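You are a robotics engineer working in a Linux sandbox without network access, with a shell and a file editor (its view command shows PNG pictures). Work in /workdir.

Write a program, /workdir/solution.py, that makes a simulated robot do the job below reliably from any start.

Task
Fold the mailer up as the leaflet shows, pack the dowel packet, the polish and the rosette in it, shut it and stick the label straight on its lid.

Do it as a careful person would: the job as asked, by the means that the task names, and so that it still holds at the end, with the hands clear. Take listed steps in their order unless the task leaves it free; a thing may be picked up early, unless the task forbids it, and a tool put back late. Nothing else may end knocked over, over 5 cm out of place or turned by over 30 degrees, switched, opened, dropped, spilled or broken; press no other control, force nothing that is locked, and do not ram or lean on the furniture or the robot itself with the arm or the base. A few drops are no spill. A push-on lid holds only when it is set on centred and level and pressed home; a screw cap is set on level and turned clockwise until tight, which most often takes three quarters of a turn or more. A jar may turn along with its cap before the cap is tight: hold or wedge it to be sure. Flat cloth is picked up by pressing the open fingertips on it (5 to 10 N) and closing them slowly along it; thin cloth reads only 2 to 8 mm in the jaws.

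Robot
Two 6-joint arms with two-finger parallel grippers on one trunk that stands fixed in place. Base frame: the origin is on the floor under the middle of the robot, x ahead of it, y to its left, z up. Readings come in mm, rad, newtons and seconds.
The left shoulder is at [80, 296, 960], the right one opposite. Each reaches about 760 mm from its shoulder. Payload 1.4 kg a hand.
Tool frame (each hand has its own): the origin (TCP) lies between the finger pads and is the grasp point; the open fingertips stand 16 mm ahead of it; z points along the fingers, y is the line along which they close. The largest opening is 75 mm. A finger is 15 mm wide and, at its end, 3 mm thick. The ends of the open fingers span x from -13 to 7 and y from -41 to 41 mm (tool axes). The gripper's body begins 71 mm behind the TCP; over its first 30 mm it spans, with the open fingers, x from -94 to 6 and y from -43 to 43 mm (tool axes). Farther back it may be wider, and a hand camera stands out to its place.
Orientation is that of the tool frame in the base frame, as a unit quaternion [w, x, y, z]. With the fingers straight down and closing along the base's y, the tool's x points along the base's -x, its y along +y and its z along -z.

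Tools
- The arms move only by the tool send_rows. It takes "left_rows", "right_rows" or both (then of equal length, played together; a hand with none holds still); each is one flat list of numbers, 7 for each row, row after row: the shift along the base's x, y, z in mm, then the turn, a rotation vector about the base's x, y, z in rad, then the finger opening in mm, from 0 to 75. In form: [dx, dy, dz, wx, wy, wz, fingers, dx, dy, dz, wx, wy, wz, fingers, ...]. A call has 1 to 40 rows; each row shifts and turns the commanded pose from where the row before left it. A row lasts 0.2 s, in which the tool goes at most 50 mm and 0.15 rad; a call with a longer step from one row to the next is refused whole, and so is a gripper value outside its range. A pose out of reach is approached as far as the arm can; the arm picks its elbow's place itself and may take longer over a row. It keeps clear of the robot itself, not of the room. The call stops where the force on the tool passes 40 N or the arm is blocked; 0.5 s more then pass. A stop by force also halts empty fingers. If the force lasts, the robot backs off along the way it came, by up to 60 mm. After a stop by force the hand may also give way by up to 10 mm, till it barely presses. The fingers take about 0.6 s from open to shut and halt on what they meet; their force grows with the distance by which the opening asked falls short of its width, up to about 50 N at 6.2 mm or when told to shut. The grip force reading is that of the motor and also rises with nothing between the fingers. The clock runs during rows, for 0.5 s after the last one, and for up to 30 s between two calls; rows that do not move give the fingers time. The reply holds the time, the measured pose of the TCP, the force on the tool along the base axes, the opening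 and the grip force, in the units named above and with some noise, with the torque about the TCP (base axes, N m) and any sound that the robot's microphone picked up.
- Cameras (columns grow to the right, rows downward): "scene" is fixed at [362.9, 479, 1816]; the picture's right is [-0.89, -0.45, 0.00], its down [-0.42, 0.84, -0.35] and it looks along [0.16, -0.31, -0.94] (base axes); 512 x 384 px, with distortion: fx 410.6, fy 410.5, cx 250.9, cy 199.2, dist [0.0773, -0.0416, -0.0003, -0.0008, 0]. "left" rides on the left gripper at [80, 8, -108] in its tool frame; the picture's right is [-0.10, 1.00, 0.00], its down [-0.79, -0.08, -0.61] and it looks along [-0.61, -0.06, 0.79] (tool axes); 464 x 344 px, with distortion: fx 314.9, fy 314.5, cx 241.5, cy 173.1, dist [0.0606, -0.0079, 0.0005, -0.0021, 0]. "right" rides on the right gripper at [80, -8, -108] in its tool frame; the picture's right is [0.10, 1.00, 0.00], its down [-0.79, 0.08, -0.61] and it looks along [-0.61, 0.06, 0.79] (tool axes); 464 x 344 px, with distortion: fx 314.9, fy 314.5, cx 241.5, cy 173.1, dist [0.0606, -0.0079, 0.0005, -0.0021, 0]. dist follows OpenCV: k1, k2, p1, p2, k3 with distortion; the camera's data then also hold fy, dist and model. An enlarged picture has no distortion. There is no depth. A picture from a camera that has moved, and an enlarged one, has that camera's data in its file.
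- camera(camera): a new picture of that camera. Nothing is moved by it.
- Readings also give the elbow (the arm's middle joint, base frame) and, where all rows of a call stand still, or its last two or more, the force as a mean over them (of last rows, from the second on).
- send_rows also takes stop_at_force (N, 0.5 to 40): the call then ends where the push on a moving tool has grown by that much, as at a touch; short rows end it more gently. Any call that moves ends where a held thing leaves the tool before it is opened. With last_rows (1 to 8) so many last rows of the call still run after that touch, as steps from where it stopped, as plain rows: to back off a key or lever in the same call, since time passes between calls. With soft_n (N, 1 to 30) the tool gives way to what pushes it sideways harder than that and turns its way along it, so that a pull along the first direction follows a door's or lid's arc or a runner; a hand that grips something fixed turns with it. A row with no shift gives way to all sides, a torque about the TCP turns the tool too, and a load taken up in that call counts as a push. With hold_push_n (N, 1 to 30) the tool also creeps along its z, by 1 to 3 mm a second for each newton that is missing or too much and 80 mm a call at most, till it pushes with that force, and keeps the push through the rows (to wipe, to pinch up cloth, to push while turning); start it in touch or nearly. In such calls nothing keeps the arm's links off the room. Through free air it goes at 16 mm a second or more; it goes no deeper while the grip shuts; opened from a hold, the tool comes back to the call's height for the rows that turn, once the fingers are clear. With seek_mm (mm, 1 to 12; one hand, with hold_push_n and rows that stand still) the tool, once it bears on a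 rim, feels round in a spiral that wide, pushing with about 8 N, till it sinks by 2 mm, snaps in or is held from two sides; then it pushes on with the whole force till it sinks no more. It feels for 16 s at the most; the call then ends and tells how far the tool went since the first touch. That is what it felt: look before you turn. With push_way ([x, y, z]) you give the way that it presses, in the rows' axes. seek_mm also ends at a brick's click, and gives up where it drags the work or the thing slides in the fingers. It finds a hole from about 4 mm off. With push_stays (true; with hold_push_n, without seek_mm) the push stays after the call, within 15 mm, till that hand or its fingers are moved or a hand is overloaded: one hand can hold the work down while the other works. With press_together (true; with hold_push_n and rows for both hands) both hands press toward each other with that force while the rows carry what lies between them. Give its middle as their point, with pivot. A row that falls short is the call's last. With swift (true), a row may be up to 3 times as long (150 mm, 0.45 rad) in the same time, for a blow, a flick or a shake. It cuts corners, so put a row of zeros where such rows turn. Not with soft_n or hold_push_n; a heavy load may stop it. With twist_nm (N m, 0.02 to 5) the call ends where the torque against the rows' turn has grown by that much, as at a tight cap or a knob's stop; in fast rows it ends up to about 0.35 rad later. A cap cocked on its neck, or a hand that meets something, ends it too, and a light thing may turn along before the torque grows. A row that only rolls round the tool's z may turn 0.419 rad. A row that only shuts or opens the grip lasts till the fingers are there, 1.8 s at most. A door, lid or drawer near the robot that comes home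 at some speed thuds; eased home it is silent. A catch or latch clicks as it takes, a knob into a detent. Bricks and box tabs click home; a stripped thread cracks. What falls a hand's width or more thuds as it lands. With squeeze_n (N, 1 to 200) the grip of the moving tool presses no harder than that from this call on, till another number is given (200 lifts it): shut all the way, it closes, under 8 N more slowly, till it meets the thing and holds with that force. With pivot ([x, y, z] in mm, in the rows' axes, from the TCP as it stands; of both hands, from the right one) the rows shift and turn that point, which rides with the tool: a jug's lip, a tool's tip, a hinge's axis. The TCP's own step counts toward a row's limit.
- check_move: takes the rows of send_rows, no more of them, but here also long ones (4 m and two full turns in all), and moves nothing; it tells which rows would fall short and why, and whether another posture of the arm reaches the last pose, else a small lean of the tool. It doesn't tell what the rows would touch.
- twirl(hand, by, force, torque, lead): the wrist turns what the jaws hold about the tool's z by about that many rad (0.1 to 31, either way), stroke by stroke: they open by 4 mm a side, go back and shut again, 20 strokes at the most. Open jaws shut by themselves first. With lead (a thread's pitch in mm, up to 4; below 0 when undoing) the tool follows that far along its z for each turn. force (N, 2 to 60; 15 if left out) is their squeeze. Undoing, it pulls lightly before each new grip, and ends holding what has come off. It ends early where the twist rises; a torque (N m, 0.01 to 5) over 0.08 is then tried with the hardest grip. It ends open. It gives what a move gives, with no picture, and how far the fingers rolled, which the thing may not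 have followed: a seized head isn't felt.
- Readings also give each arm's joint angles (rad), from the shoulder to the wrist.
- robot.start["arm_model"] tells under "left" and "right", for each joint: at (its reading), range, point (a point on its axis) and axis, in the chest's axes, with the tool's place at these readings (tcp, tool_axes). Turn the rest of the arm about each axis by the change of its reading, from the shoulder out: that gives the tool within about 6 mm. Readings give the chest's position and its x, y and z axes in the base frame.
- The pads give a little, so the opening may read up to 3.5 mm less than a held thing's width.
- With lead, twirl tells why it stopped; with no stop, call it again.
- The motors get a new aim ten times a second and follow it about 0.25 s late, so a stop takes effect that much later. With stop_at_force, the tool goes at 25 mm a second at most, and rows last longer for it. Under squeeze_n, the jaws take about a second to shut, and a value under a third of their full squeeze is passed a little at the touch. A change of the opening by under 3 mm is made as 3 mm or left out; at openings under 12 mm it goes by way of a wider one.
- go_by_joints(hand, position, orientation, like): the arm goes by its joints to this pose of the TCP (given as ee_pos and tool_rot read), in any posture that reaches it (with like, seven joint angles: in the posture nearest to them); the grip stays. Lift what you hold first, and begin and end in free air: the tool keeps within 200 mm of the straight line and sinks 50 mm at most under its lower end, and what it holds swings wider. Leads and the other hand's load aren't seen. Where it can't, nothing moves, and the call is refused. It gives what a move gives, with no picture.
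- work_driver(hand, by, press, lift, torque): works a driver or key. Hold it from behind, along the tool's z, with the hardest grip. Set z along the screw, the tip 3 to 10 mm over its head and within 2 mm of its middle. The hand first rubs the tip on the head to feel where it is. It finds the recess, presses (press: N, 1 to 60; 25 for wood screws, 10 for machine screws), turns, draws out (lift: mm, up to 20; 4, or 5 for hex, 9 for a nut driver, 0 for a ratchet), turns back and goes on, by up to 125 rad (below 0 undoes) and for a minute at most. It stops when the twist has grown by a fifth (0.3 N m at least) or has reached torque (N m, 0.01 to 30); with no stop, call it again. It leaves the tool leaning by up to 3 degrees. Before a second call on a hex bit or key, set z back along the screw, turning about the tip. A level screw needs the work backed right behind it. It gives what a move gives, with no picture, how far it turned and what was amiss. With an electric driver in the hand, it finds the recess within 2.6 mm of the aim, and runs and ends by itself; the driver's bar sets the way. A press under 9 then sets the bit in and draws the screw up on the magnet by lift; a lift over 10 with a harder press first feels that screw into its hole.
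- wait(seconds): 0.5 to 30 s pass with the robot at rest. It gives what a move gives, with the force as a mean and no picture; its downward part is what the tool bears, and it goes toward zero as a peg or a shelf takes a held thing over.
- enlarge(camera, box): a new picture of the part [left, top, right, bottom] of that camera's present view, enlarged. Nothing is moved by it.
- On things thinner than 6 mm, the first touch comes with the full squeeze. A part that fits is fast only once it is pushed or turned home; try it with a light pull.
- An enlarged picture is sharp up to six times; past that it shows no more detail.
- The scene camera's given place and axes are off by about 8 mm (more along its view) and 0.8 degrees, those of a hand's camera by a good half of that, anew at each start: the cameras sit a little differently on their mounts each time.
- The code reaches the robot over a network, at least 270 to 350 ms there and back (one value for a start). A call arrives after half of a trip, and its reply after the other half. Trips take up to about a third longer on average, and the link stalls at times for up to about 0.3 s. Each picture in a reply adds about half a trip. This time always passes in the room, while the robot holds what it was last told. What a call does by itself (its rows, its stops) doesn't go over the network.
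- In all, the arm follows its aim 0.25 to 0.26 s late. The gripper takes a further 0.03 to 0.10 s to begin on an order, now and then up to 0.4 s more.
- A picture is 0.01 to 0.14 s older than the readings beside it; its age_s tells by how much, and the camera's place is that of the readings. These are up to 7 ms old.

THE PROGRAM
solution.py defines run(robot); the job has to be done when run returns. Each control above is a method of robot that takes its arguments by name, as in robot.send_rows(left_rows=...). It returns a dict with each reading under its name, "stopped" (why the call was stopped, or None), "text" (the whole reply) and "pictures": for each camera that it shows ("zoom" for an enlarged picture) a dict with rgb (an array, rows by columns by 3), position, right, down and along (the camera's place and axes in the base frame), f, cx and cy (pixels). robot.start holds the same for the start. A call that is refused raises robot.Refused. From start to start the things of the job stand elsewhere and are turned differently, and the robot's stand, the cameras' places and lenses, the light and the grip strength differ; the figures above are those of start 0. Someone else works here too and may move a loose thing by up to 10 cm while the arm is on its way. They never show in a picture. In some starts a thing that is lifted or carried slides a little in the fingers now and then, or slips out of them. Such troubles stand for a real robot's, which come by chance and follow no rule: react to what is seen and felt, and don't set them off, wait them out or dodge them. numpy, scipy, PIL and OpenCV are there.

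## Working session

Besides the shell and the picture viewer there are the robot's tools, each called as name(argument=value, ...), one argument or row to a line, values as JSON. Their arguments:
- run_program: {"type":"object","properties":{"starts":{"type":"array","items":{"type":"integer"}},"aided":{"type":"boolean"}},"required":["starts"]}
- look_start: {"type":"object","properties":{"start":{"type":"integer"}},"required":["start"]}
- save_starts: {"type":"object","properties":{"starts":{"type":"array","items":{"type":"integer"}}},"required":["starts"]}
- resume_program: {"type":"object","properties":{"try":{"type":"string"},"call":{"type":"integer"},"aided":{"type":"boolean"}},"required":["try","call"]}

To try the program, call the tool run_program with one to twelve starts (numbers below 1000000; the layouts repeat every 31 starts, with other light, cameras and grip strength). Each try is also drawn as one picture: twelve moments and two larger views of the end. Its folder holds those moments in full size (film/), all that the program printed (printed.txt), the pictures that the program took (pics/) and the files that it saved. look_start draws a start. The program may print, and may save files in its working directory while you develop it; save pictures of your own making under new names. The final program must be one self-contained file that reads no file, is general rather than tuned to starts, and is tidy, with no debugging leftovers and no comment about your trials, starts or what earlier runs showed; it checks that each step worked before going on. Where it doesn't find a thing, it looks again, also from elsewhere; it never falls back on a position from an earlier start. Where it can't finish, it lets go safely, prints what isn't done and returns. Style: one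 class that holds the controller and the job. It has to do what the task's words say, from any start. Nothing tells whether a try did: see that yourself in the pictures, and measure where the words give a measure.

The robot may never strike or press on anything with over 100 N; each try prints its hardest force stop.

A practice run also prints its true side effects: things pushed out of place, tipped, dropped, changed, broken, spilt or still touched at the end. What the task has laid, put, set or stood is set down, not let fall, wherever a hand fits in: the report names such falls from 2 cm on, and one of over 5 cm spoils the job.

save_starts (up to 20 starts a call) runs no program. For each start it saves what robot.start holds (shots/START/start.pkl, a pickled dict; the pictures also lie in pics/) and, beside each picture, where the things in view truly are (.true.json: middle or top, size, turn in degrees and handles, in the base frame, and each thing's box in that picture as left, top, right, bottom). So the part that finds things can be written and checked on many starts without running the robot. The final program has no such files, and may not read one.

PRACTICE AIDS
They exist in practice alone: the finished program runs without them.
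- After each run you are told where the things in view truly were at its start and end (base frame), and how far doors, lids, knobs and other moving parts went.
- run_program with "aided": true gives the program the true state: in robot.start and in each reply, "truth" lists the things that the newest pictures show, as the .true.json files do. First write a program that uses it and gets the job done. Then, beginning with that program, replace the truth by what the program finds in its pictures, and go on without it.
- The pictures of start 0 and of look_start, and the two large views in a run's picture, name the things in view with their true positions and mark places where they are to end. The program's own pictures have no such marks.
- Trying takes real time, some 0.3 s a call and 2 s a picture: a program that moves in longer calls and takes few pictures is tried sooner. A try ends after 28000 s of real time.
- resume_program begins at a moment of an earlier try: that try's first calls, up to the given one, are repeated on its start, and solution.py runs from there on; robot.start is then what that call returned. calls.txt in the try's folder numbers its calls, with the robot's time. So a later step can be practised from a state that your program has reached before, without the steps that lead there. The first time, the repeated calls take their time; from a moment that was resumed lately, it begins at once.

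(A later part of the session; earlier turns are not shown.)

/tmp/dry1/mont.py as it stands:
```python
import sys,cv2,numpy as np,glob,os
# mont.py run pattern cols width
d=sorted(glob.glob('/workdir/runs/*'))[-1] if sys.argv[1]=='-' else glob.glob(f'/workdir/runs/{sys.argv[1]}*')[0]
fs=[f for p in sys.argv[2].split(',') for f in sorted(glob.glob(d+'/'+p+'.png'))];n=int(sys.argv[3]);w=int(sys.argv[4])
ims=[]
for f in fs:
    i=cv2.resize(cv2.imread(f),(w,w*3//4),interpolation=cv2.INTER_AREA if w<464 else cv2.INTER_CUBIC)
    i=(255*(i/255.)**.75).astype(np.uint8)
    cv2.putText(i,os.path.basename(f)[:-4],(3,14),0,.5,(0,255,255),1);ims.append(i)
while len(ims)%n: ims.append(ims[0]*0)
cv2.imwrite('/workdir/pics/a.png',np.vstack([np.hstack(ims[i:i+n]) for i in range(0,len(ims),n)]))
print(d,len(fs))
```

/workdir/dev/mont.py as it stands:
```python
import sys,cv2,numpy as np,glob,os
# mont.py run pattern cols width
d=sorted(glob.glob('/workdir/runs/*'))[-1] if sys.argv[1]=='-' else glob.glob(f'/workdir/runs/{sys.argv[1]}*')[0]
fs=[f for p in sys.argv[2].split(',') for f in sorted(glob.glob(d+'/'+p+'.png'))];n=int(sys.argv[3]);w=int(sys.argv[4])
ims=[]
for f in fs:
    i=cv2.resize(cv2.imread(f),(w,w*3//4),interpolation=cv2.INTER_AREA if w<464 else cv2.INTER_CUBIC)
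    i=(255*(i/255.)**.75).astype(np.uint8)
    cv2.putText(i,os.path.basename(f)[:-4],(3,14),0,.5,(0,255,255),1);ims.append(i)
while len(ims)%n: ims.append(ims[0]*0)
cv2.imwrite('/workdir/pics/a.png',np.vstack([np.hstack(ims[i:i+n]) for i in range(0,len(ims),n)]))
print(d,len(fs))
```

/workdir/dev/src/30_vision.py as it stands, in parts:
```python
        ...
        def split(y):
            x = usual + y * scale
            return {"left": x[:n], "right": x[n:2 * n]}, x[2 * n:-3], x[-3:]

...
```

```bash
cd /workdir/dev; cat l.sh; cd ../runs; for d in 07[4-9]* 09[4-9]*; do [ -f $d/log.txt ] && grep -q "eased" $d/log.txt && { echo == $d; grep -E "pinched|eased|click|^\[[0-9]+\] plan .*\(" $d/log.txt | grep -B1 -A1 -E "pinched|eased|click" | grep -v "^--" | sed 's/, /,/g' | cut -c1-125 | grep -E "pinched|eased|click" ; }; done 2>/dev/null | cut -c1-100| head -90
```

```text
#!/bin/sh
# usage: l.sh RUN FROM TO
for f in /workdir/runs/$1*; do
awk -F'[][]' -v a=${2:-0} -v b=${3:-99999} '$2>=a && $2<=b || $2==""' $f/log.txt | sed 's/[rl][bf]e=[0-9]* //g; s/fw=\(89\|90\) //g; s/[lr][wi][tw]=[0-9]* //g; s/[lr]ow=\(89\|90\) //g; s/rerr //; s/, /,/g' | cut -c1-${4:-200}
done
== 074_start20
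[918] pinched r tipM [83.5,-11.7,25.9] err [-3.6,0.4,-4.9] rerr 0.8 F [-1.7,1.9,-1.2] g 22.6
[921] eased r tipM [83.6,-12.7,19.3] err [-0.7,1.1,0.4] rerr 0.2 F [-0.0,0.1,3.7] g 22.9
[924] pinched r tipM [87.9,-11.9,21.6] err [4.3,0.7,-2.7] rerr 1.0 F [0.2,1.4,-0.9] g 9.0
[927] eased r tipM [88.7,-13.1,17.9] err [0.4,0.0,-1.0] rerr 0.1 F [-1.1,-1.5,-0.6] g 15.2
[929] TEXT heard: click
[930] pinched r tipM [90.6,-12.5,20.4] err [1.9,0.6,-2.5] rerr 0.7 F [-0.5,0.7,-2.6] g 8.7
[933] eased r tipM [89.7,-13.2,15.8] err [-0.2,0.7,-0.7] rerr 0.3 F [0.1,0.5,2.3] g 15.8
== 075_start20
[909] pinched r tipM [83.1,-12.9,29.6] err [-6.8,-0.9,-1.2] rerr 2.0 F [0.3,-0.5,0.1] g 22.3
[912] eased r tipM [83.5,-14.4,25.9] err [-0.1,0.6,2.4] rerr 0.7 F [0.5,0.5,1.7] g 22.6
[915] pinched r tipM [85.3,-13.7,29.6] err [1.8,0.7,-1.3] rerr 0.3 F [2.2,1.0,-0.5] g 18.9
[918] eased r tipM [84.7,-14.4,23.8] err [-0.7,0.0,-2.0] rerr 0.6 F [-0.0,-0.2,2.4] g 19.2
[921] pinched r tipM [87.8,-13.6,28.9] err [3.0,0.8,0.2] rerr 0.6 F [2.4,1.9,-2.0] g 11.5
[924] TEXT heard: click
[924] eased r tipM [90.9,-15.2,17.0] err [0.9,-0.1,-4.2] rerr 0.8 F [0.5,0.7,0.8] g 15.5
== 076_start20
[910] pinched r tipM [82.5,-11.5,27.6] err [-5.4,0.6,-3.2] rerr 1.2 F [-1.8,1.1,-0.1] g 22.9
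[913] eased r tipM [82.4,-13.7,19.4] err [-1.4,0.4,-0.5] rerr 0.4 F [-0.5,-0.2,1.2] g 23.2
[916] pinched r tipM [82.8,-13.2,22.4] err [0.5,0.5,-2.0] rerr 0.1 F [-1.4,0.9,0.3] g 16.1
[919] TEXT heard: click
[919] eased r tipM [85.2,-13.7,19.1] err [-0.6,1.1,-0.5] rerr 0.4 F [-0.2,-0.7,-0.1] g 15.2
== 095_start50
[757] pinched l tipM [-86.0,-11.1,20.7] err [2.7,0.9,-10.1] rerr 0.9 F [-0.3,1.6,-3.0] g 17.8
[760] eased l tipM [-86.9,-11.2,19.5] err [0.6,1.9,1.8] rerr 0.3 F [-1.4,1.7,1.0] g 14.3
[763] pinched l tipM [-90.0,-12.8,20.8] err [-3.1,-1.5,-3.7] rerr 0.9 F [0.1,0.0,-0.7] g 8.6
[766] eased l tipM [-87.7,-11.8,18.6] err [1.7,1.5,-0.6] rerr 0.3 F [-1.1,1.0,2.5] g 13.5
[769] pinched l tipM [-89.7,-12.2,20.7] err [-2.0,-0.4,-2.9] rerr 0.7 F [-0.8,0.7,-0.9] g 8.6
[772] eased l tipM [-88.1,-11.7,19.8] err [1.2,1.8,0.8] rerr 0.2 F [-0.6,1.5,0.3] g 13.5
== 099_start36
[554] pinched l tipM [-88.9,-30.2,20.9] err [-0.2,0.1,0.1] rerr 0.1 F [-0.2,0.2,0.3] g 8.7
[557] eased l tipM [-87.5,-29.5,21.4] err [2.3,1.6,1.6] rerr 0.8 F [0.4,1.8,-1.0] g 14.9
[560] pinched l tipM [-90.2,-31.0,24.1] err [-2.8,-1.5,-2.3] rerr 0.9 F [-0.1,0.1,0.6] g 8.7
[563] eased l tipM [-89.8,-33.4,22.4] err [0.3,-0.3,-0.4] rerr 0.2 F [0.2,0.9,-1.3] g 15.2
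[566] pinched l tipM [-89.9,-34.5,25.3] err [-0.1,-1.1,-2.1] rerr 0.5 F [0.4,-0.3,-0.5] g 8.7
[569] eased l tipM [-89.1,-37.8,23.1] err [-0.6,-1.9,-1.5] rerr 0.3 F [-0.6,0.8,-1.0] g 15.8
[600] pinched r tipM [92.9,-15.3,21.3] err [0.1,-0.0,-0.2] rerr 0.0 F [-1.3,-0.3,0.0] g 9.0
[603] TEXT heard: click
[603] eased r tipM [91.8,-16.6,15.3] err [-0.7,1.4,-0.2] rerr 0.3 F [0.2,1.0,0.7] g 15.2
[755] pinched l tipM [-90.0,-20.9,27.4] err [0.5,-0.4,-0.5] rerr 0.1 F [1.0,-0.4,-0.4] g 8.7
[758] TEXT heard: click
[758] eased l tipM [-91.1,-20.9,26.7] err [-1.4,1.1,0.2] rerr 0.4 F [1.5,-0.1,0.5] g 15.8
== 099_start51
[636] pinched l tipM [-84.1,-12.3,27.1] err [4.4,-0.2,-3.7] rerr 1.5 F [0.7,1.2,-4.0] g 16.1
[639] eased l tipM [-86.7,-16.2,20.8] err [0.1,1.2,-0.0] rerr 0.6 F [0.0,-0.2,1.0] g 15.4
[642] pinched l tipM [-88.5,-16.6,24.1] err [-1.9,-0.5,-1.7] rerr 0.5 F [1.1,3.2,-0.1] g 8.8
[645] eased l tipM [-89.1,-17.8,23.5] err [-0.3,-0.7,-0.2] rerr 0.2 F [-0.3,0.3,0.0] g 15.7
[648] pinched l tipM [-88.1,-18.8,26.4] err [1.0,-0.9,-2.1] rerr 0.4 F [0.5,0.6,-0.2] g 9.1
[651] eased l tipM [-88.8,-20.1,25.4] err [0.2,-0.8,-0.4] rerr 0.2 F [-0.1,0.9,0.6] g 15.7
[683] pinched r tipM [87.0,-12.6,25.1] err [-0.4,-0.5,-5.7] rerr 1.2 F [0.4,0.4,-2.6] g 21.3
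[686] eased r tipM [85.6,-13.7,20.4] err [-1.4,1.7,1.3] rerr 0.7 F [-0.2,1.2,0.5] g 21.7
[689] pinched r tipM [87.2,-12.8,22.9] err [1.6,0.8,-2.5] rerr 0.3 F [1.2,0.6,-0.7] g 19.6
[692] eased r tipM [85.8,-13.4,19.2] err [-1.3,1.2,0.8] rerr 0.7 F [0.2,-0.2,2.6] g 19.9
[695] pinched r tipM [91.5,-13.2,21.7] err [5.7,0.2,-2.4] rerr 1.1 F [1.1,0.1,-2.9] g 9.1
[698] TEXT heard: click
[698] eased r tipM [91.3,-14.7,18.1] err [0.1,0.3,-0.3] rerr 0.3 F [0.6,-0.0,0.5] g 15.4
== 099_start53
[590] pinched l tipM [-87.1,-14.1,23.8] err [0.9,-2.1,-7.0] rerr 0.8 F [0.7,1.6,-6.0] g 9.3
[593] TEXT heard: click
[593] eased l tipM [-86.9,-20.8,15.3] err [-0.9,-0.9,-1.7] rerr 0.3 F [0.4,1.1,0.2] g 15.4
== 099_start54
[585] pinched l tipM [-89.2,-10.6,19.6] err [-1.1,-10.6,-11.2] rerr 2.6 F [-0.2,1.4,-7.2] g 9.1
[587] TEXT heard: click
[588] eased l tipM [-89.9,-18.6,14.6] err [0.8,-1.8,-1.1] rerr 0.3 F [-0.2,0.2,1.1] g 15.6
[624] pinched r tipM [83.0,-4.2,38.7] err [-6.5,7.8,7.9] rerr 3.4 F [5.0,-1.3,4.5] g 28.9
[627] eased r tipM [89.0,-5.2,28.1] err [2.4,2.1,0.8] rerr 1.2 F [1.7,0.4,1.1] g 33.8
[630] pinched r tipM [90.5,-5.6,30.2] err [1.5,-0.4,-3.0] rerr 0.9 F [3.2,-0.0,0.4] g 32.7
[633] eased r tipM [91.5,-6.1,27.6] err [-0.1,0.7,1.0] rerr 1.1 F [1.5,2.0,0.0] g 33.1
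[636] pinched r tipM [91.9,-6.1,29.8] err [0.4,-0.0,-2.8] rerr 1.0 F [3.7,-0.2,-0.2] g 32.3
[639] eased r tipM [93.2,-6.4,25.1] err [-0.3,0.5,-0.3] rerr 1.4 F [2.6,-0.2,1.6] g 33.1
== 099_start59
[797] pinched l tipM [-87.2,-24.1,23.5] err [0.7,-0.1,-7.3] rerr 0.7 F [-1.9,2.8,-5.3] g 11.8
[800] TEXT heard: click
[800] eased l tipM [-88.3,-27.6,14.7] err [-0.2,-0.4,-2.1] rerr 0.2 F [1.4,-0.3,-0.3] g 15.5
```

```bash
cd /workdir/dev; ./l.sh 099_start54 560 656 170 | grep -v "unmoved\|MARK done\| spy \| match \|^ \| touch \| loaded \|Traceback\|^$" | sed 's/ plan \[[^]]*\] extra/ x/; s/ F \[[^]]*\]//' | tail -42; grep -h "seen" ../runs/099_start54*/log.txt | tail -9 | head -3 | cut -c1-330; ls ../runs/099_start54*/ | grep -E "p06[0-5].*png" | tr '\n' ' '
```

```text
[597] seen [401.3,230.7,-82.8] bw=85 l=21 row=21 | true fw=88 bw=87 l=14 t=1 (([393.0,231.0,743.0],-83.0),([389.0,231.0,741.0],-83.0)) 8.4
[597] MARK roll the left outer wall t 1922.1
[597] fold roll the right outer wall 1.1
[597] plan right (4.5,-12,0,-35,1) 1.1 [-89.7,-30.0,42.0] [0.0,0.5,-0.9] [-1.0,0.0,0.0] 26.0 0.0
[600] refine left [0.4,-0.5,-1.9] 77.2 169
[602] hold l tipM [-89.6,-30.4,42.3] err [0.1,-0.4,0.3] 0.2 g 8.7
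[605] refine right [-3.7,0.4,-1.6] 87.2 205
[609] [18] x [0. 0. 0.] r tipM [108.1,-12.4,31.5] err [0.7,-0.4,-0.6] 0.3 g 73.7
[610] [36] x [-0.2  0.1 -0.1] r tipM [100.8,-13.2,43.2] err [-0.7,-1.2,-4.6] 0.4 g 73.7
[611] [53] x [ 1.1 -0.7  1.2] r tipM [96.7,-12.5,52.7] err [3.1,-0.5,-6.6] 0.9 g 74.1
[612] [71] x [ 1.5 -1.3  2.2] r tipM [90.5,-11.6,61.7] err [4.7,0.4,-4.7] 1.3 g 74.1
[613] [89] x [ 0.9 -1.2  2.2] r tipM [75.6,-10.5,65.9] err [6.0,1.5,-4.4] 1.3 g 74.1
[614] [89] x [-0.3 -1.   2. ] r tipM [73.2,-10.4,68.6] err [3.6,1.6,-1.7] 1.0 g 74.5
[615] [89,72,3] x [0. 0. 0.] r tipM [74.1,-11.5,54.5] err [1.3,0.5,-4.1] 0.5 g 50.9
[616] [89,74,17] x [ 0.6 -0.7  1. ] r tipM [72.6,-11.6,50.1] err [1.7,0.4,-3.4] 0.4 g 50.9
[617] [89,75,30] x [ 0.8 -1.1  1.6] r tipM [83.0,-11.4,40.0] err [12.6,0.6,-7.3] 2.5 g 48.3
[618] [89,75,30] x [-0.1 -1.3  2.1] r tipM [82.7,-11.7,40.3] err [12.3,0.3,-7.0] 2.5 g 48.6
[619] [89,77,43] x [-1.  -1.5  2.4] r tipM [81.7,-11.6,39.3] err [10.4,0.4,3.1] 2.1 g 48.6
[620] [89,78,57] x [-2.7 -0.6  0.7] r tipM [79.5,-11.9,29.0] err [5.6,0.1,3.0] 1.1 g 42.2
[621] [89,80,70] x [-3.   0.  -0.5] r tipM [81.4,-10.8,27.9] err [3.4,1.2,10.2] 1.1 g 34.6
[622] [89,80,70] x [-2.4  0.7 -1.7] r tipM [81.4,-10.3,27.8] err [3.5,1.7,10.2] 1.1 g 34.6
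[624] pinched r tipM [83.0,-4.2,38.7] err [-6.5,7.8,7.9] 3.4 g 28.9
[625] peek row=62 | in ([397.0,249.0,749.0],-79.0)
[627] eased r tipM [89.0,-5.2,28.1] err [2.4,2.1,0.8] 1.2 g 33.8
[628] peek row=59 | in ([398.0,247.0,745.0],-80.0)
[630] pinched r tipM [90.5,-5.6,30.2] err [1.5,-0.4,-3.0] 0.9 g 32.7
[631] peek row=58 | in ([398.0,245.0,746.0],-80.0)
[633] eased r tipM [91.5,-6.1,27.6] err [-0.1,0.7,1.0] 1.1 g 33.1
[634] peek row=58 | in ([398.0,245.0,745.0],-80.0)
[636] pinched r tipM [91.9,-6.1,29.8] err [0.4,-0.0,-2.8] 1.0 g 32.3
[637] peek row=57 | in ([398.0,244.0,746.0],-80.0)
[639] eased r tipM [93.2,-6.4,25.1] err [-0.3,0.5,-0.3] 1.4 g 33.1
[640] peek row=57 | in ([398.0,244.0,744.0],-80.0)
[643] STOPPED stopped in row 7 (right hand): the held thing left the tool; the commanded pose is now the measured one
[652] seen [401.2,224.1,-84.9] bw=86 l=61 rw=63 row=33 | true row=33 fw=88 bw=88 rw=0 l=14 t=1 (([393.0,223.0,743.0],-85.0),([389.0,223.0,741.0],-85.0)) 7.8
[652] MARK roll the right outer wall t 2074.2
[652] fold lean the lid back None
[654] FAILURE the mailer offers no hold by which to slide it ['fold_once','relocate','routes']
[655] seen [401.8,224.3,-85.1] fw=88 bw=87 l=60 rw=63 row=32 | true fw=88 l=14 t=1 (([393.0,223.0,743.0],-85.0),([389.0,223.0,741.0],-85.0)) 1.1
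[655] fold lean the lid back None
[656] FAILURE the mailer offers no hold by which to slide it ['fold_once','relocate','routes']
job.Failure: the mailer offers no hold by which to slide it
[525] seen [406.1, 228.0, -87.3] fw=85 bw=79 l=19 lfe=87 rfe=92 lbe=84 rbe=96 low=17 row=9 lwt=72 liw=5 | true fw=85 lfe=84 low=17 liw=1 lwt=73 lbe=81 t=1 (([397.0, 229.0, 743.0], -87.0), ([393.0, 228.0, 741.0], -87.0)) 0.8
[560] seen [406.2, 228.3, -87.3] fw=84 bw=78 l=21 lfe=88 rfe=91 lbe=85 rbe=95 low=20 row=19 lwt=72 rwt=72 liw=2 riw=5 | true rfe=90 row=18 fw=84 rwt=72 riw=3 rbe=94 bw=80 rw=0 l=16 t=1 (([397.0, 229.0, 743.0], -87.0), ([393.0, 228.0, 741.0], -87.0)) 3.7
[597] seen [401.3, 230.7, -82.8] fw=89 bw=85 l=21 lfe=89 rfe=92 lbe=89 rbe=95 low=89 row=21 lwt=86 rwt=72 liw=92 riw=3 | true fw=88 bw=87 lfe=89 low=89 liw=96 lwt=82 lbe=89 l=14 t=1 (([393.0, 231.0, 743.0], -83.0), ([389.0, 231.0, 741.0], -83.0)) 8.4
p0600l.png p0605r.png p0625s.png p0628s.png p0631s.png p0634s.png p0637s.png p0640s.png p0649s.png p0652r.png p0654s.png p0655s.png p0656s.png p0657s.png p0658s.png p0659s.png 
```

```bash
cd /workdir/dev; python3 mont.py 099_start54 'p0605r,p0625s,p0640s,p0649s,p0652r,p0600l' 3 512
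```

```text
/workdir/runs/099_start54 6
```

View /workdir/pics/a.png

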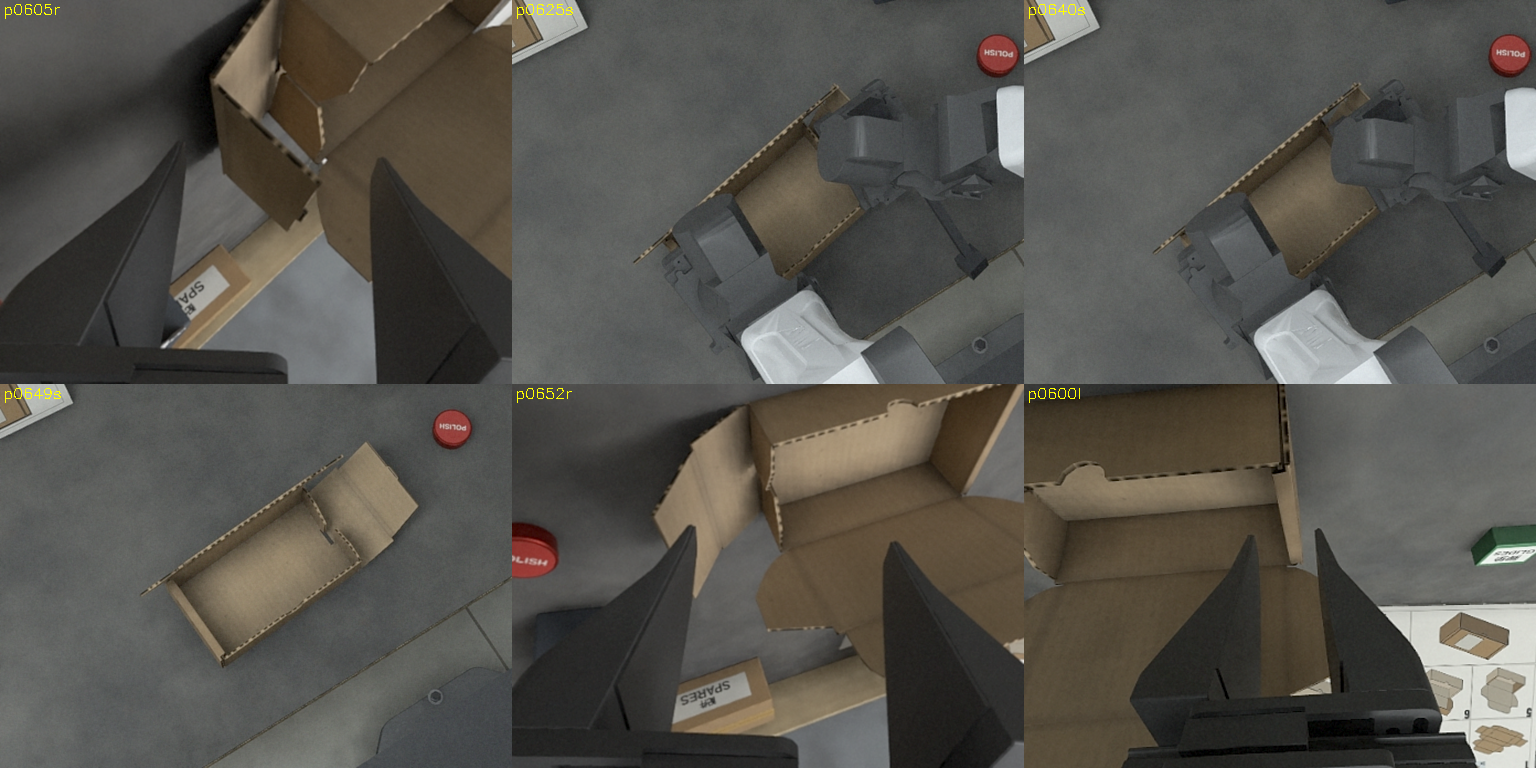

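```bash
cd /workdir/dev; cat src/20_arm.py | sed -n '/def call/,$p' | head -330
```

```text
    def call(self, name, **args):
        try:
            reply = getattr(self.robot, name)(**args)
        except self.robot.Refused as refusal:
            self.aim = {hand: self.links(hand) for hand in SIDES}
            raise Failure(f"the robot refused a call ({refusal})") from None
        if "left_ee_pos" in reply:
            self.now = reply
            self.clicks += "click" in reply["text"]
        return reply

    def play(self, hand, plan, **options):
        """Send a list of (commanded joint angles, opening); tells whether the hand got to its end."""
        for first in range(0, len(plan), 40):
            commands, openings = zip((self.command[hand], None), *plan[first:first + 40])
            poses = [self.forward(hand, command)[:2] for command in commands]
            rows = [float(value) for (p0, R0), (p1, R1), opening in zip(poses, poses[1:], openings[1:])
                    for value in (*(p1 - p0), *log(R1 @ R0.T), opening)]
            reply = self.call("send_rows", **{hand + "_rows": rows}, **options)
            self.command[hand], self.grip[hand] = commands[-1], openings[-1]
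            if reply["stopped"]:
                # A stop makes both arms slack, so one that was pressing has to press again.
                other = OTHER[hand]
                command, aim = self.command[other], self.aim[other]
                self.resync(hand)
                self.resync(other)
                if np.abs(command - aim).max() > 0.07:
                    self.aim[other] = aim
                    self.play(other, [(q, self.grip[other]) for q in np.linspace(self.command[other], command, 10)[1:]])
                return False
            if short := re.search(r"out of reach.*?row (\d+).*?short by ([\d.]+) mm", reply["text"]):
                row = int(short[1])
                share = min(float(short[2]) / (np.linalg.norm(poses[row][0] - poses[row - 1][0]) + 0.1), 1)
                self.resync(hand)
                self.command[hand] = commands[row] + (commands[row - 1] - commands[row]) * share
                return False
        return True

    def resync(self, hand):
        self.command[hand], self.aim[hand] = self.joints(hand), self.links(hand)
        self.doubt[hand][:6, :6] += np.diag((4 * DOUBT[:6]) ** 2)

    def burden(self, hand, q):
        """How the joints' friction scales with the weight that they bear in a posture."""
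        return np.r_[1, (0.05, 0.6, 0.85) + np.abs(levers(*self.forward(hand, q))) / (400, 700, 330), 1, 1]

    def track(self, hand, path):
        """Commands that take the joints along (angles, opening, force), ahead of their friction, and ease out."""
        plan, last, at = [], self.command[hand], self.links(hand)
        lead = np.clip((last - at) / (self.friction[hand] * self.burden(hand, at) + PLAY), -1, 1)
        for q, grip, force in path:
            friction, moves = self.friction[hand] * self.burden(hand, q), np.abs(q - at) > DEADBAND
            self.way[hand] = np.where(moves, np.sign(q - at), self.way[hand])
            lead, at = np.where(moves, self.way[hand], lead), np.where(moves, q, at)
            steps = [at + lead * (friction + PLAY)]
            if force is not None:
                J = self.true_pose(hand, q)[2][:3]
                give = J.T @ force / STIFFNESS
                give += np.where(np.abs(q - self.aim[hand]) > 4e-4, lead, np.tanh(give / 0.005)) * (friction + PLAY)
                steps = [q + give * MOST_LAG / max(np.linalg.norm(J @ give), MOST_LAG)]
            if not plan and np.abs(steps[0] - q + self.aim[hand] - last).max() > 0.01:
                steps.insert(0, steps[0] - q + self.aim[hand])
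            for step in steps:
                (p0, R0), (p1, R1) = self.forward(hand, last)[:2], self.forward(hand, step)[:2]
                n = int(max(np.linalg.norm(p1 - p0) / 46, np.linalg.norm(log(R1 @ R0.T)) / 0.135)) + 1
                plan += [(last + (step - last) * (i + 1) / n, grip) for i in range(n)]
                last = step
            self.aim[hand] = q
        before = plan[-2][0] if len(plan) > 1 else self.command[hand]
        return plan[:-1] + [(before + share * (last - before), plan[-1][1]) for share in (0.55, 0.85, 1, 1)]

    def learn_friction(self, hand, before, most=np.inf):
        """After a move through free air, the joints' lags show their friction and where the command truly stands.

        If the hand ends more than so many mm off its goal, it is the command that is in doubt."""
        if np.linalg.norm(self.pose(hand)[0] - self.goal(hand)[0]) > most:
            self.doubt[hand][:6, :6] += np.diag((10 * DOUBT[:6]) ** 2)
        q, way = self.joints(hand), self.way[hand]
        burden, inverse = way * self.burden(hand, q), np.linalg.inv(self.true_pose(hand, q)[2])
        surplus = self.command[hand] - q - burden * self.friction[hand]
        k = (np.abs(q - before) > 0.002) | (way * surplus > 0)
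        H, P = np.c_[inverse, np.diag(burden)][k], self.doubt[hand] + np.diag(DRIFT ** 2)
        noise = inverse[k] * (DOUBT[:6] / 3) ** 2 @ inverse[k].T + 0.0025 ** 2 * np.eye(k.sum())
        gain = P @ H.T @ np.linalg.inv(H @ P @ H.T + noise)
        change = gain @ surplus[k]
        self.command[hand], self.doubt[hand] = self.command[hand] - inverse @ change[:6], P - gain @ H @ P
        self.friction[hand] = np.clip(self.friction[hand] + change[6:], 0.4 * FRICTION, 2 * FRICTION)

    def trace(self, hand, stops, step):
        """Joint path along straight lines through stops of (tip, axes, opening, force); None keeps a value."""
        q, grip, path = self.aim[hand], self.grip[hand], []
        p0, R0 = self.goal(hand)
        for stop in stops:
            p1, R1, opening, force = (*stop, None, None, None)[:4]
            p1, R1 = p0 if p1 is None else p1, R0 if R1 is None else R1
            start, grip = grip, grip if opening is None else float(opening)
            spin = log(R1 @ R0.T)
            n = int(max(np.linalg.norm(p1 - p0) / step, np.linalg.norm(spin) / min(0.12, step / 100),
                        abs(grip - start) / (2 * step))) + 1
            for u in (np.arange(n) + 1) / n:
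                q = self.inverse(hand, p0 + (p1 - p0) * u, exp(spin * u) @ R0, q)
                path.append((q, start + (grip - start) * u, force))
            p0, R0 = p1, R1
        return path

    def move(self, hand, *stops, step=15.0, exact=None, rest=0, **options):
        """Go through some stops; tells whether nothing stopped the hand."""
        before, error, plan = self.joints(hand), self.error(hand), self.track(hand, self.trace(hand, stops, step))
        free = self.play(hand, plan + plan[-1:] * (1 if exact else rest), **options)
        return free and (not exact or self.error(hand) < error + 11 and self.settle(hand, before, exact))

    def error(self, hand):
        (p, R), (goal, axes) = self.pose(hand), self.goal(hand)
        return np.linalg.norm(np.r_[p - goal, 50 * log(R @ axes.T)])

    def settle(self, hand, before, exact):
        """Correct a move till the tips are within so many mm of their goal; if they are held up, take that back."""
        friction, doubt, shift = self.friction[hand], self.doubt[hand].copy(), 0
        for again in (True, True, True, False):
            command = self.command[hand]
            self.learn_friction(hand, before)
            before, shift = self.joints(hand), shift + command - self.command[hand]
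            if self.error(hand) < (exact if again else exact + 3):
                return True
            if not again:
                self.friction[hand], self.doubt[hand], self.command[hand] = friction, doubt, self.command[hand] + shift
            if not self.play(hand, self.track(hand, [(self.aim[hand], self.grip[hand], None)])):
                break
        self.note("NOT SETTLED", hand, self.error(hand))
        return False

    def map_room(self, without=None):
        """Work out how far each place over the table is from all that stands on it, but for the mailer."""
        groups = [thing["points"] for name, thing in self.things.items() if name != without]
        index = np.round((np.concatenate([self.clutter, self.feeder, *groups]) - GRID[0, 0]) / (2 * CELL)).astype(int)
        free = np.ones((*GRID[::2, ::2].shape[:2], 64), bool)
        free[tuple(index[((index >= 0) & (index < free.shape)).all(1)].T)] = free[-1, -1, -1] = False
        self.room = 2 * CELL * distance_transform_edt(free).astype(np.float32) - 2

    def clearance(self, points, stand=STAND[0]):
        """How far points are from the robot's stand and from the things on the table."""
        x, y, z = np.moveaxis(points, -1, 0)
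        plate = np.hypot(np.maximum(x - stand, 0), np.maximum(z - 865, 0))
        feet = np.hypot(np.maximum(np.hypot(x - 60, np.abs(y) - 300) - 76, 0), np.maximum(z - 985, 0))
        index = np.moveaxis(points - GRID[0, 0], -1, 0) / (2 * CELL)
        return np.min([plate, feet, map_coordinates(self.room, index, order=1, mode="nearest")], 0)

    def gaps(self, balls, card=None, place=None, other=None, touch=0.0):
        """Each ball's distance from the table, the card, the robot's body, the other things and the other arm."""
        gap = np.hypot(np.maximum(balls[..., 2] - TABLE, 0), np.maximum(self.edge - balls[..., 0], 0))
        if card is not None:
            M, origin = box_frame(place)
            gap = np.minimum(gap, card.query((balls - origin) @ M, distance_upper_bound=100)[0] - CARD / 2)
        gap += touch
        gap[..., :UPPER_ARM] = np.minimum(gap[..., :UPPER_ARM], self.clearance(balls[..., :UPPER_ARM, :]))
        if other is not None:
            gap = np.minimum(gap, (cdist(balls.reshape(-1, 3), other) - RADII).min(1).reshape(gap.shape))
        return gap - RADII

    def surroundings(self, hand):
        other = self.balls(OTHER[hand], self.links(OTHER[hand]), self.width(OTHER[hand]))
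        card = None if self.place is None else cKDTree(card_points(self.angles))
        return card, self.place, other

    def free_route(self, hand, goal, opening, load, wanted):
        """Postures that lead to a goal round whatever is in the way: two trees grow toward each other."""
        start, around = self.aim[hand], self.surroundings(hand)
        low, high = self.chain[hand]["range"].T + [[0.1], [-0.1]]
        low[2] += 0.45

        def spare(q):
            return self.gaps(self.balls(hand, q, opening), *around) - load * (np.arange(len(RADII)) < 2)

        def advance(a, b):
            q = line(a, b, 0.035)
            needs = [np.minimum(gap + 40 * np.abs(q - end).max(1)[:, None], margin) for end, gap in ends]
            blocked = (spare(q) < np.minimum(*needs)).any(1)
            return np.r_[[a], q][blocked.argmax() * 3 // 4] if blocked.any() else b

        def backed(q, scatter):
            _, R, J = self.true_pose(hand, q)
            shift = self.rng.random(2) @ [Z, -R[:, 2]] + self.rng.normal(0, 0.25, 3)
            return q + scatter * np.clip(np.linalg.solve(J, np.r_[70 * shift, self.rng.normal(0, 0.06, 3)]), -0.6, 0.6)

        ends, trees = [(end, spare(end) - 1.5) for end in (start, goal)], ([[start]], [[goal]])
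        for i in range(900):
            margin = np.interp(i, (100, 500), (wanted, 11))
            if i % 4 < 2:
                tree = trees[1 - i % 2]
                target = backed(tree[self.rng.integers(len(tree))][-1], min(i, 1))
            else:
                target = start + (goal - start) * self.rng.random() + self.rng.normal((0, -0.4, 0, 0.25, 0, 0), 0.3)
            target, halves = np.clip(target, low, high), []
            for tree in trees[::1 if i % 2 else -1]:
                route = min(tree, key=lambda route: np.abs(route[-1] - target).sum())
                halves.append(route + [advance(route[-1], target)])
                target = halves[-1][-1]
                if np.abs(target - route[-1]).max() > 0.02:
                    tree.append(halves[-1])
            if np.array_equal(halves[0][-1], halves[1][-1]):
                route, short = (halves[0] + halves[1][-2::-1])[::1 if i % 2 else -1], [start]
                while len(route) > 1:
                    skip = next((n for n in range(len(route) - 1, 1, -1) if advance(route[0], route[n]) is route[n]), 1)
                    route = route[skip:]
                    short.append(route[0])
                return short
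        raise Failure(f"the {hand} arm finds no free way")

    def travel(self, hand, goal, opening=None, load=0.0):
        """Go by the joints through free air; a load reaches that far round the fingertips."""
        opening = self.grip[hand] if opening is None else opening
        for margin in (25, 45, 60):
            route = self.free_route(hand, goal, opening, load, margin)
            self.away = [other for other in self.away if other != hand] + [hand]
            path = [(q, opening, None) for a, b in zip(route, route[1:]) for q in line(a, b, 0.075)]
            plan, before = self.track(hand, path), self.joints(hand)
            empty = self.width(hand) < self.grip[hand] + 3
            if self.play(hand, plan + plan[-1:], **dict(squeeze_n=200) if empty else {}):
                return self.learn_friction(hand, before, 25)
        raise Failure(f"the {hand} arm met something on its way")

    def go(self, hand, tip, R, opening=None, load=0.0):
        self.travel(hand, self.inverse(hand, tip, R), opening, load)

    def parking(self, hand):
        """The pose out to the side in which an arm first leaves the scene camera a free view of the table."""
        eye, zone = self.scene_pose()[0], GRID[::8, ::8].reshape(-1, 3)
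        sights = unit(zone[(np.abs(zone[:, :2] - (450, 0)) < (260, 540)).all(1)] - eye)
        for angle in (63, 80, 97, 114):
            R = turn(Z, -angle * SIDES[hand])
            pose = self.chain[hand]["foot"] + 270 * R[:, 0], R @ DOWN
            balls = self.balls(hand, self.solve(hand, *pose)[0], 75) - eye
            if (np.linalg.norm(cross(sights[:, None], balls), axis=-1) < RADII + 15).any(1).mean() < 0.03:
                break
        return pose

    def park(self, *hands):
        """Take these hands aside, the one that moved last first."""
        for hand in [hand for hand in self.away[::-1] if hand in hands]:
            try:
                self.go(hand, *self.parking(hand))
            except Failure:
                tip, R = self.pose(hand)
                self.move(hand, (tip + 35 * (Z - R[:, 2]),), step=8)
                self.go(hand, *self.parking(hand))
            self.away.remove(hand)
            self.fix[hand][6:9] -= self.corrected[hand]
            self.corrected[hand] = 0 * Z
```

```bash
cd /workdir/runs; head -5 099_start36*/calls.txt | cut -c1-200; sed -n '526,545p' 099_start36*/calls.txt | cut -c1-90
```

```text
1 3.6 s send_rows
2 12.4 s send_rows
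3 14.0 s send_rows
4 14.3 s camera
5 15.2 s enlarge
526 1779.2 s enlarge
527 1792.2 s send_rows
528 1794.2 s send_rows
529 1794.5 s camera
530 1797.1 s send_rows
531 1799.6 s send_rows
532 1807.0 s send_rows
533 1807.3 s camera
534 1810.4 s send_rows
535 1812.2 s send_rows
536 1814.0 s send_rows
537 1815.6 s send_rows
538 1817.5 s send_rows
539 1819.5 s send_rows
540 1821.5 s send_rows
541 1823.3 s send_rows
542 1825.2 s send_rows
543 1827.6 s send_rows
544 1829.6 s send_rows
545 1831.6 s send_rows
```

```bash
cd /workdir/runs; cat > /tmp/t.py <<'E'
import os,glob,re,numpy as np
d=glob.glob('/workdir/runs/099_start36*')[0]
T={int(l.split()[0]):float(l.split()[1]) for l in open(d+'/calls.txt') if l[0].isdigit()}
K={int(l.split()[0]):l.split()[3] for l in open(d+'/calls.txt') if l[0].isdigit()}
fs=sorted(glob.glob(d+'/st_*.pkl'),key=lambda f:int(re.findall(r'st_(\d+)',f)[0]))
t0=os.path.getmtime(fs[0])
print([(T.get(int(re.findall(r'st_(\d+)',f)[0])),int(os.path.getmtime(f)-t0)) for f in fs[::4]])
dt=np.diff([0]+[T[k] for k in sorted(T)]);k=np.array([K[k] for k in sorted(T)])
for n in set(k):
    for a,b in((0,1),(1,3),(3,6),(6,12),(12,20),(20,99)):
        m=(k==n)&(dt>=a)&(dt<b)
        if m.any():print(n,a,b,m.sum(),int(dt[m].sum()))
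E
python3 /tmp/t.py; nproc; tail -5 099_start36*/printed.txt; ls 099_start36*/ | grep -v "^p0\|^st_"
```

```text
[(158.8, 0), (454.0, 912), (657.9, 1169), (894.8, 1569), (1068.7, 1748), (1207.3, 1900), (1348.3, 2049), (1649.5, 2422), (1906.1, 2723), (2107.4, 2985), (2307.4, 3225), (2617.1, 3624)]
camera 0 1 91 29
camera 6 12 2 16
camera 12 20 4 50
enlarge 0 1 62 21
send_rows 1 3 424 875
send_rows 3 6 92 357
send_rows 6 12 98 839
send_rows 12 20 19 280
send_rows 20 99 9 270
2
calls.txt
film
film.png
log.txt
pics
printed.txt
solution.py
```

```bash
cd /workdir/dev; ./l.sh 099_start53 600 762 170 | grep -v "unmoved\|MARK done\| spy \| match \|^ \| touch \| loaded \|Traceback\|^$\| slid \| refine \|MARK reloc\| best " | sed 's/ plan \[[^]]*\] extra/ x/; s/ F \[[^]]*\]//; s/ (((.*//' | cut -c1-130 | head -64;  grep -h "seen" ../runs/099_start53*/log.txt | grep "^\[\(600\|673\|740\)" | cut -c1-330
```

```text
[600] seen [408.3,147.2,252.6] bw=88 l=17 row=16 | true (([417.0,148.0,743.0],-107.0),([413.0,150.0,741.0],-107.0)) 1.9
[600] MARK roll the left outer wall t 1937.9
[600] fold roll the right outer wall None
[601] target [453.3,162.2,260.1] 19.1 ('left',4,[453.0,162.0,260.0],[27.0,-52.0,38.0])
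[613] seen [452.7,163.7,259.9] fw=91 bw=87 l=20 row=10 | true (([462.0,166.0,743.0],-100.0),([458.0,166.0,741.0],-100.0)) 0.5
[613] fold roll the right outer wall -33.6
[614] target [467.7,163.7,612.4] -120.5 ('right',2,[468.0,164.0,252.0],[27.0,-51.0,38.0])
[625] seen [466.1,162.8,252.5] fw=92 bw=87 l=20 row=11 | true  (([475.0,164.0,743.0],-107.0),([472.0,166.0,741.0],-107.0)) 0.2
[625] fold roll the right outer wall -36.1
[626] target [481.1,177.8,252.5] -132.4 ('left',2,[481.0,178.0,252.0],[-27.0,-50.0,38.0])
[638] seen [478.9,177.3,252.3] fw=92 bw=87 l=21 row=12 | true  (([488.0,179.0,743.0],-107.0),([484.0,180.0,741.0],-107.0)) 0.8
[638] fold roll the right outer wall -36.2
[639] target [478.9,72.3,252.3] -132.9 ('right',8,[479.0,72.0,252.0],[27.0,-50.0,38.0])
[654] seen [480.7,81.4,252.4] fw=92 bw=87 l=21 row=12 | true  (([490.0,83.0,743.0],-107.0),([486.0,84.0,741.0],-107.0)) 1.2
[654] fold roll the right outer wall -36.9
[654] plan right (5.5,-24,0,-35,-1) -36.9 [-89.7,-24.0,42.0] [0.0,0.6,-0.8] [-1.0,0.0,0.0] 26.0 0.0
[659] hold l tipM [-89.9,-23.1,41.7] err [-0.2,0.9,-0.3] 0.2 g 8.6
[663] STOPPED stopped in row 8 (right hand): the force on the tool passed its limit at 50 N (the readings are from after the stop)
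[664] STOPPED stopped in row 5 (right hand): the force on the tool passed its limit at 54 N (the readings are from after the stop)
[664] [9] x [0. 0. 0.] r tipM [126.6,-36.9,38.1] err [0.0,0.0,0.0] 0.0 g 73.9
[673] seen [481.8,81.9,252.4] fw=91 bw=89 l=19 row=14 | true rw=0 row=15 t=0 bw=88 l=18 (([490.0,83.0,743.0],-107.0),([487.0,85.0,
[673] MARK roll the right outer wall t 2242.4
[673] fold turn in the right front ear -38.8
[675] target [436.8,111.9,267.4] -131.4 ('left',4,[437.0,112.0,267.0],[-27.0,-51.0,38.0])
[684] seen [439.2,109.7,267.5] fw=91 bw=88 l=20 row=13 | true  (([448.0,112.0,743.0],-92.0),([444.0,112.0,741.0],-92.0)) 0.9
[684] fold turn in the right front ear -36.4
[685] target [439.2,109.7,267.5] -122.1 None
[685] fold turn in the right front ear -36.3
[686] target [424.2,154.7,275.0] -119.0 ('left',4,[424.0,155.0,275.0],[-27.0,-51.0,38.0])
[696] seen [425.7,154.8,275.0] fw=91 bw=88 l=21 row=15 | true (([434.0,158.0,743.0],-85.0),([430.0,157.0,741.0],-85.0)) 0.9
[696] fold turn in the right front ear -35.5
[697] target [425.7,154.8,275.0] -126.0 None
[697] fold turn in the right front ear -38.4
[698] target [440.7,79.8,627.5] -127.0 ('left',6,[441.0,80.0,268.0],[-27.0,-51.0,38.0])
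[710] seen [443.7,79.8,267.8] fw=91 bw=89 l=20 row=15 | true rw=0 row=15 t=0 l=19 (([452.0,82.0,743.0],-92.0),([448.0,82.0,741.0],
[710] fold roll the right outer wall -13.6
[710] plan right (4.5,-12,0,-35,1) -13.6 [-89.7,-24.0,42.0] [0.0,0.6,-0.8] [-1.0,0.0,0.0] 26.0 0.0
[717] hold l tipM [-90.2,-24.3,41.7] err [-0.5,-0.3,-0.3] 0.1 g 9.0
[724] NOT SETTLED right 6.3
[725] [12] x [0. 0. 0.] r tipM [114.5,-8.3,30.9] err [6.5,3.7,5.2] 1.3 g 73.6
[726] [31] x [-2.1  1.  -1.9] r tipM [101.8,-13.7,40.8] err [-1.8,-1.7,-3.2] 0.4 g 74.2
[727] [50] x [-0.8  0.3 -0.6] r tipM [94.5,-13.5,55.4] err [-0.1,-1.5,-2.2] 0.3 g 74.2
[728] [70] x [-0.4  0.2 -0.1] r tipM [90.7,-12.5,58.8] err [4.9,-0.5,-6.6] 1.5 g 74.2
[729] [89] x [-0.6 -0.1  0.6] r tipM [76.7,-10.0,63.5] err [8.0,2.0,-6.1] 2.2 g 74.2
[730] [89] x [-1.9 -0.2  0.6] r tipM [74.4,-10.0,65.0] err [5.7,2.0,-4.5] 2.0 g 74.6
[731] [89,86,96] x [0. 0. 0.] r tipM [73.1,1.6,37.9] err [-15.2,13.6,22.3] 5.1 g 17.3
[740] seen [445.1,83.7,269.0] fw=91 bw=82 l=12 row=34 | true rw=11 row=34 t=0 bw=88 l=2 (([454.0,86.0,743.0],-91.0),([450.0,86.0,7
[740] MARK roll the right outer wall t 2585.5
[740] fold crease the right outer wall 7.5
[740] plan right (3.5,0,45,-35,1) 7.5 [-32.5,9.0,7.3] [0.1,0.6,-0.8] [-1.0,0.2,0.0] 36.0 15.0
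[747] hold l tipM [-36.0,1.4,2.2] err [-3.5,-7.6,-5.1] 1.8 g 35.8
[751] [1,23,34] x [0. 0. 0.] r tipM [165.5,-0.7,63.8] err [1.4,-0.7,-0.9] 0.3 g 0.0
[752] [2,26,42] x [-0.4  0.2 -0.2] r tipM [153.4,0.2,72.6] err [0.8,0.2,-2.5] 0.3 g 0.0
[753] [4,29,52] x [-0.  -0.2  0.5] r tipM [133.6,0.1,86.2] err [-1.4,0.1,0.7] 0.6 g 0.0
[754] [6,34,63] x [ 0.3 -0.4  0.6] r tipM [130.2,1.3,83.5] err [16.5,1.3,-8.4] 3.2 g 0.0
[755] [6,34,63] x [-2.2 -0.1  0.2] r tipM [129.2,1.7,84.5] err [15.6,1.7,-7.4] 3.1 g 0.0
[760] seen [447.4,84.1,267.9] fw=91 bw=91 row=36 | true  (([456.0,86.0,743.0],-92.0),([452.0,86.0,741.0],-92.0)) 2.7
[760] MARK crease the right outer wall t 2662.8
[760] fold crease the right outer wall 8.1
[760] plan right (5.5,-24,45,-35,1) 8.1 [-32.5,9.0,7.3] [0.1,0.6,-0.8] [-1.0,0.2,0.0] 36.0 15.0
TimeoutError: tries crease the right outer wall
[600] seen [408.3, 147.2, 252.6] fw=90 bw=88 l=17 lfe=89 rfe=91 lbe=89 rbe=93 low=89 row=16 lwt=86 rwt=72 liw=92 riw=4 | true lfe=89 lwt=81 (([417.0, 148.0, 743.0], -107.0), ([413.0, 150.0, 741.0], -107.0)) 1.9
[673] seen [481.8, 81.9, 252.4] fw=91 bw=89 l=19 lfe=89 rfe=52 lbe=89 rbe=93 low=89 row=14 lwt=86 rwt=69 liw=92 riw=3 | true rbe=91 rw=0 riw=1 rwt=68 row=15 t=0 bw=88 l=18 rfe=89 fw=90 (([490.0, 83.0, 743.0], -107.0), ([487.0, 85.0, 741.0], -107.0)) 4.3
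[740] seen [445.1, 83.7, 269.0] fw=91 bw=82 l=12 lfe=89 rfe=89 lbe=89 rbe=93 low=89 row=34 lwt=86 rwt=23 liw=92 riw=1 | true rbe=91 rw=11 riw=2 rwt=21 row=34 t=0 bw=88 l=2 rfe=87 fw=90 (([454.0, 86.0, 743.0], -91.0), ([450.0, 86.0, 741.0], -91.0)) 8.4
```

```bash
cd /workdir/runs; cat > /tmp/t.py <<'E'
import glob,re
for d in sorted(glob.glob('/workdir/runs/09[5-9]*')):
    prev={};last='';L=open(d+'/log.txt').read().split('\n');nm=0;n=0;out=[]
    for i,l in enumerate(L):
        if ' match ' in l: nm=l.split()[2]
        if ' seen ' not in l: continue
        n+=1
        a,b=l.split('| true');s={k:int(v) for k,v in re.findall(r'(\w+)=(-?\d+)',a)};t={k:int(v) for k,v in re.findall(r'(\w+)=(-?\d+)',b)}
        what=L[i+1].split('MARK')[1].split(' t ')[0] if 'MARK' in L[i+1] else '~'
        what=''.join(w[0] for w in what.split())
        bad=[f'{k}:{prev.get(k,0)}>{s.get(k,0)}({v})' for k,v in t.items() if abs(s.get(k,0)-v)>12]
        jump=[f'{k}:{prev.get(k,0)}>{s.get(k,0)}'+('ok' if k in t else '?') for k in set(s)|set(prev) if abs(s.get(k,0)-prev.get(k,0))>18 and not(k in t and abs(s.get(k,0)-t[k])>12)
              and not (what=='rbw' and k=='bw' or what in('rfw','tub') and k=='fw' or what[:2]=='ti' and k==what[2:] or what[:1] in'cr' and what[2:]=='ow' and k[0]==what[1] and k[1:] in('ow','wt','iw'))]
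        if bad or jump: out.append(f'{l.split()[0]}{what}/{nm} '+' '.join(bad+jump))
        prev=s
    if n>3: print(d[14:25],n,'; '.join(out))
E
python3 /tmp/t.py
```

```text
095_start31 17 
095_start32 27 
095_start33 5 
095_start34 43 
095_start35 6 
095_start38 38 
095_start43 12 
095_start44 14 [290]rtfw/1 fw:13>34?
095_start47 14 
095_start48 11 
095_start50 29 [244]rtfw/2 fw:6>38?; [286]ltl/2 bw:-2>-8(6); [309]ltl/2 bw:-8>-9(7); [344]rtbw/1 bw:-9>77?; [435]rtfw/1 fw:35>82?; [464]titlbe/1 lbe:-9>94?; [490]titlfe/1 lfe:2>87?; [516]titrbe/1 rbe:-10>92?; [544]titrfe/1 rfe:0>91?; [589]ltlow/2 lwt:0>0(15); [625]ctlow/2 lwt:0>72ok; [670]ltrow/2 liw:4>93?; [733]ctrow/2 liw:93>4? rwt:0>72ok
095_start56 22 
098_start39 4 [99]tutb/2 fw:0>26?
098_start40 4 
098_start45 6 [114]ltl/2 l:0>23(10); [140]tutb/2 l:23>24(10); [165]tutb/2 l:24>23(10); [190]tutb/2 l:23>25(10)
098_start46 4 
098_start49 4 
098_start52 7 
098_start55 7 
098_start58 5 [143]tutb/2 fw:0>21?; [174]rtbw/1 bw:5>84ok
099_start36 30 [138]tutb/2 fw:0>25?; [169]rtbw/1 bw:0>83?; [205]rtfw/2 fw:26>84ok; [235]titlfe/2 lfe:0>88ok; [283]titlbe/2 lbe:0>85ok; [311]titrbe/1 rbe:0>98?; [336]titrfe/1 rfe:0>86?; [356]stbwu/1 bw:61>80?; [465]ctlow/2 low:0>20ok lwt:11>73ok; [526]ctrow/1 row:7>32? rwt:0>68?; [578]rtlow/1 liw:7>92? low:20>89?; [615]rtrow/2 lwt:86>78(58) liw:92>41(59) row:35>89? low:89>52ok rwt:66>86? riw:3>92?; [672]r/1 lfe:88>69?; [729]r/2 liw:42>40(60) lfe:70>100?; [769]rtlow/2 liw:40>70(98) low:52>89ok
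099_start37 10 [149]tutb/2 fw:0>21?
099_start41 15 [122]tutb/2 fw:0>22?; [180]~/2 liw:0>96? lwt:0>86?; [207]~/2 lfe:0>57(0); [235]r/2 lfe:57>56(0) liw:96>0? lwt:86>0?; [317]rtbw/2 fw:25>38(22) rbe:0>36(-1) l:14>85ok bw:0>20ok lfe:54>3?; [335]r/2 rbe:36>2ok
099_start51 28 [170]tutb/3 fw:0>19?; [199]rtbw/1 bw:0>83? lwt:0>39?; [231]rtfw/1 fw:22>81?; [296]titlfe/1 lfe:-8>70?; [342]titrbe/1 rbe:0>84?; [367]titrfe/1 rfe:-7>90?; [384]~/1 lwt:44>0?; [426]titlbe/1 lbe:0>90?; [530]ctlow/2 lwt:0>72ok; [613]ctrow/2 rwt:0>72ok; [662]rtlow/2 lwt:72>86(70) liw:6>92(107) low:23>89ok; [711]rtrow/2 liw:92>43(59) row:21>89ok low:89>54? riw:4>92ok; [741]r/2 lfe:89>70(87) lwt:78>78(59) liw:43>41(59)
099_start53 34 [115]tutb/2 fw:0>20?; [147]rtbw/1 bw:0>84?; [206]rtfw/1 fw:22>85?; [229]titlbe/1 lbe:3>83?; [255]titlfe/1 lfe:0>86?; [283]titrfe/1 rfe:0>91?; [322]titrbe/1 rbe:0>92?; [342]stbwu/1 bw:61>84?; [363]ltlb/1 bw:84>62?; [384]stbwu/1 bw:62>81?; [421]ltlow/3 low:0>63(3); [455]ctlow/2 low:63>3ok; [494]ctlow/2 lwt:13>72ok; [566]ctrow/2 rwt:0>72ok; [600]rtlow/1 liw:3>92? low:24>89?; [673]rtrow/2 rfe:91>52(89); [710]r/2 riw:3>96(1) rwt:68>86(68) rfe:53>92ok; [740]rtrow/2 row:15>34ok rwt:86>23ok riw:96>1ok
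099_start54 27 [176]rtbw/1 bw:2>85?; [205]rtfw/1 fw:17>85?; [246]titlbe/1 lbe:3>84?; [271]titlfe/1 lfe:-7>86?; [299]titrbe/2 rbe:0>96ok; [326]titrfe/1 rfe:-9>94?; [345]stbwu/1 bw:60>84?; [384]ltlb/2 bw:84>60ok; [404]stbwu/1 bw:60>83?; [434]ltlow/2 lwt:0>19ok; [470]ctlow/2 low:-1>18ok lwt:19>72ok; [560]ctrow/2 rwt:0>72ok; [597]rtlow/2 liw:2>92ok low:20>89ok; [652]rtrow/2 rw:0>63(0) l:21>61(14) rwt:72>20ok; [655]~/1 l:61>60(14); [657]~/1 l:60>60(14); [659]~/1 l:60>60(14); [661]~/1 l:60>60(14); [663]~/1 l:60>60(14)
099_start57 13 
099_start59 31 [196]rtbw/1 bw:5>82ok; [272]rtfw/1 fw:12>59?; [302]rtfw/1 fw:59>84?; [330]titlfe/1 lfe:0>87?; [369]titlbe/1 lbe:-9>83?; [406]titrbe/1 rbe:-8>88?; [435]titrfe/1 rfe:0>85?; [514]ltlow/2 low:0>14(0) lwt:0>0(24) lbe:86>2ok; [538]titlbe/1 lbe:2>88?; [598]ctlow/2 lwt:0>72ok; [769]ctrow/2 rwt:7>73ok; [807]rtlow/1 liw:3>92? low:17>89?
099_start60 10 
099_start62 10 [156]tutb/2 fw:0>23?
099_start63 10 [158]tutb/2 fw:0>22?
099_start64 10 [110]tutb/2 fw:0>22?; [142]rtbw/1 bw:0>82?; [220]rtfw/2 lbe:-6>52(-8) bw:86>43(85) l:22>73(19) fw:20>77ok; [232]~/1 lbe:52>54(-8); [261]rtfw/2 lbe:54>51(-8) lw:0>76(0) bw:43>44(84) l:70>68(18); [292]titlfe/2 lbe:51>51(-8) lw:76>75(0) bw:44>44(84) l:68>69(18) lfe:0>91ok
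```

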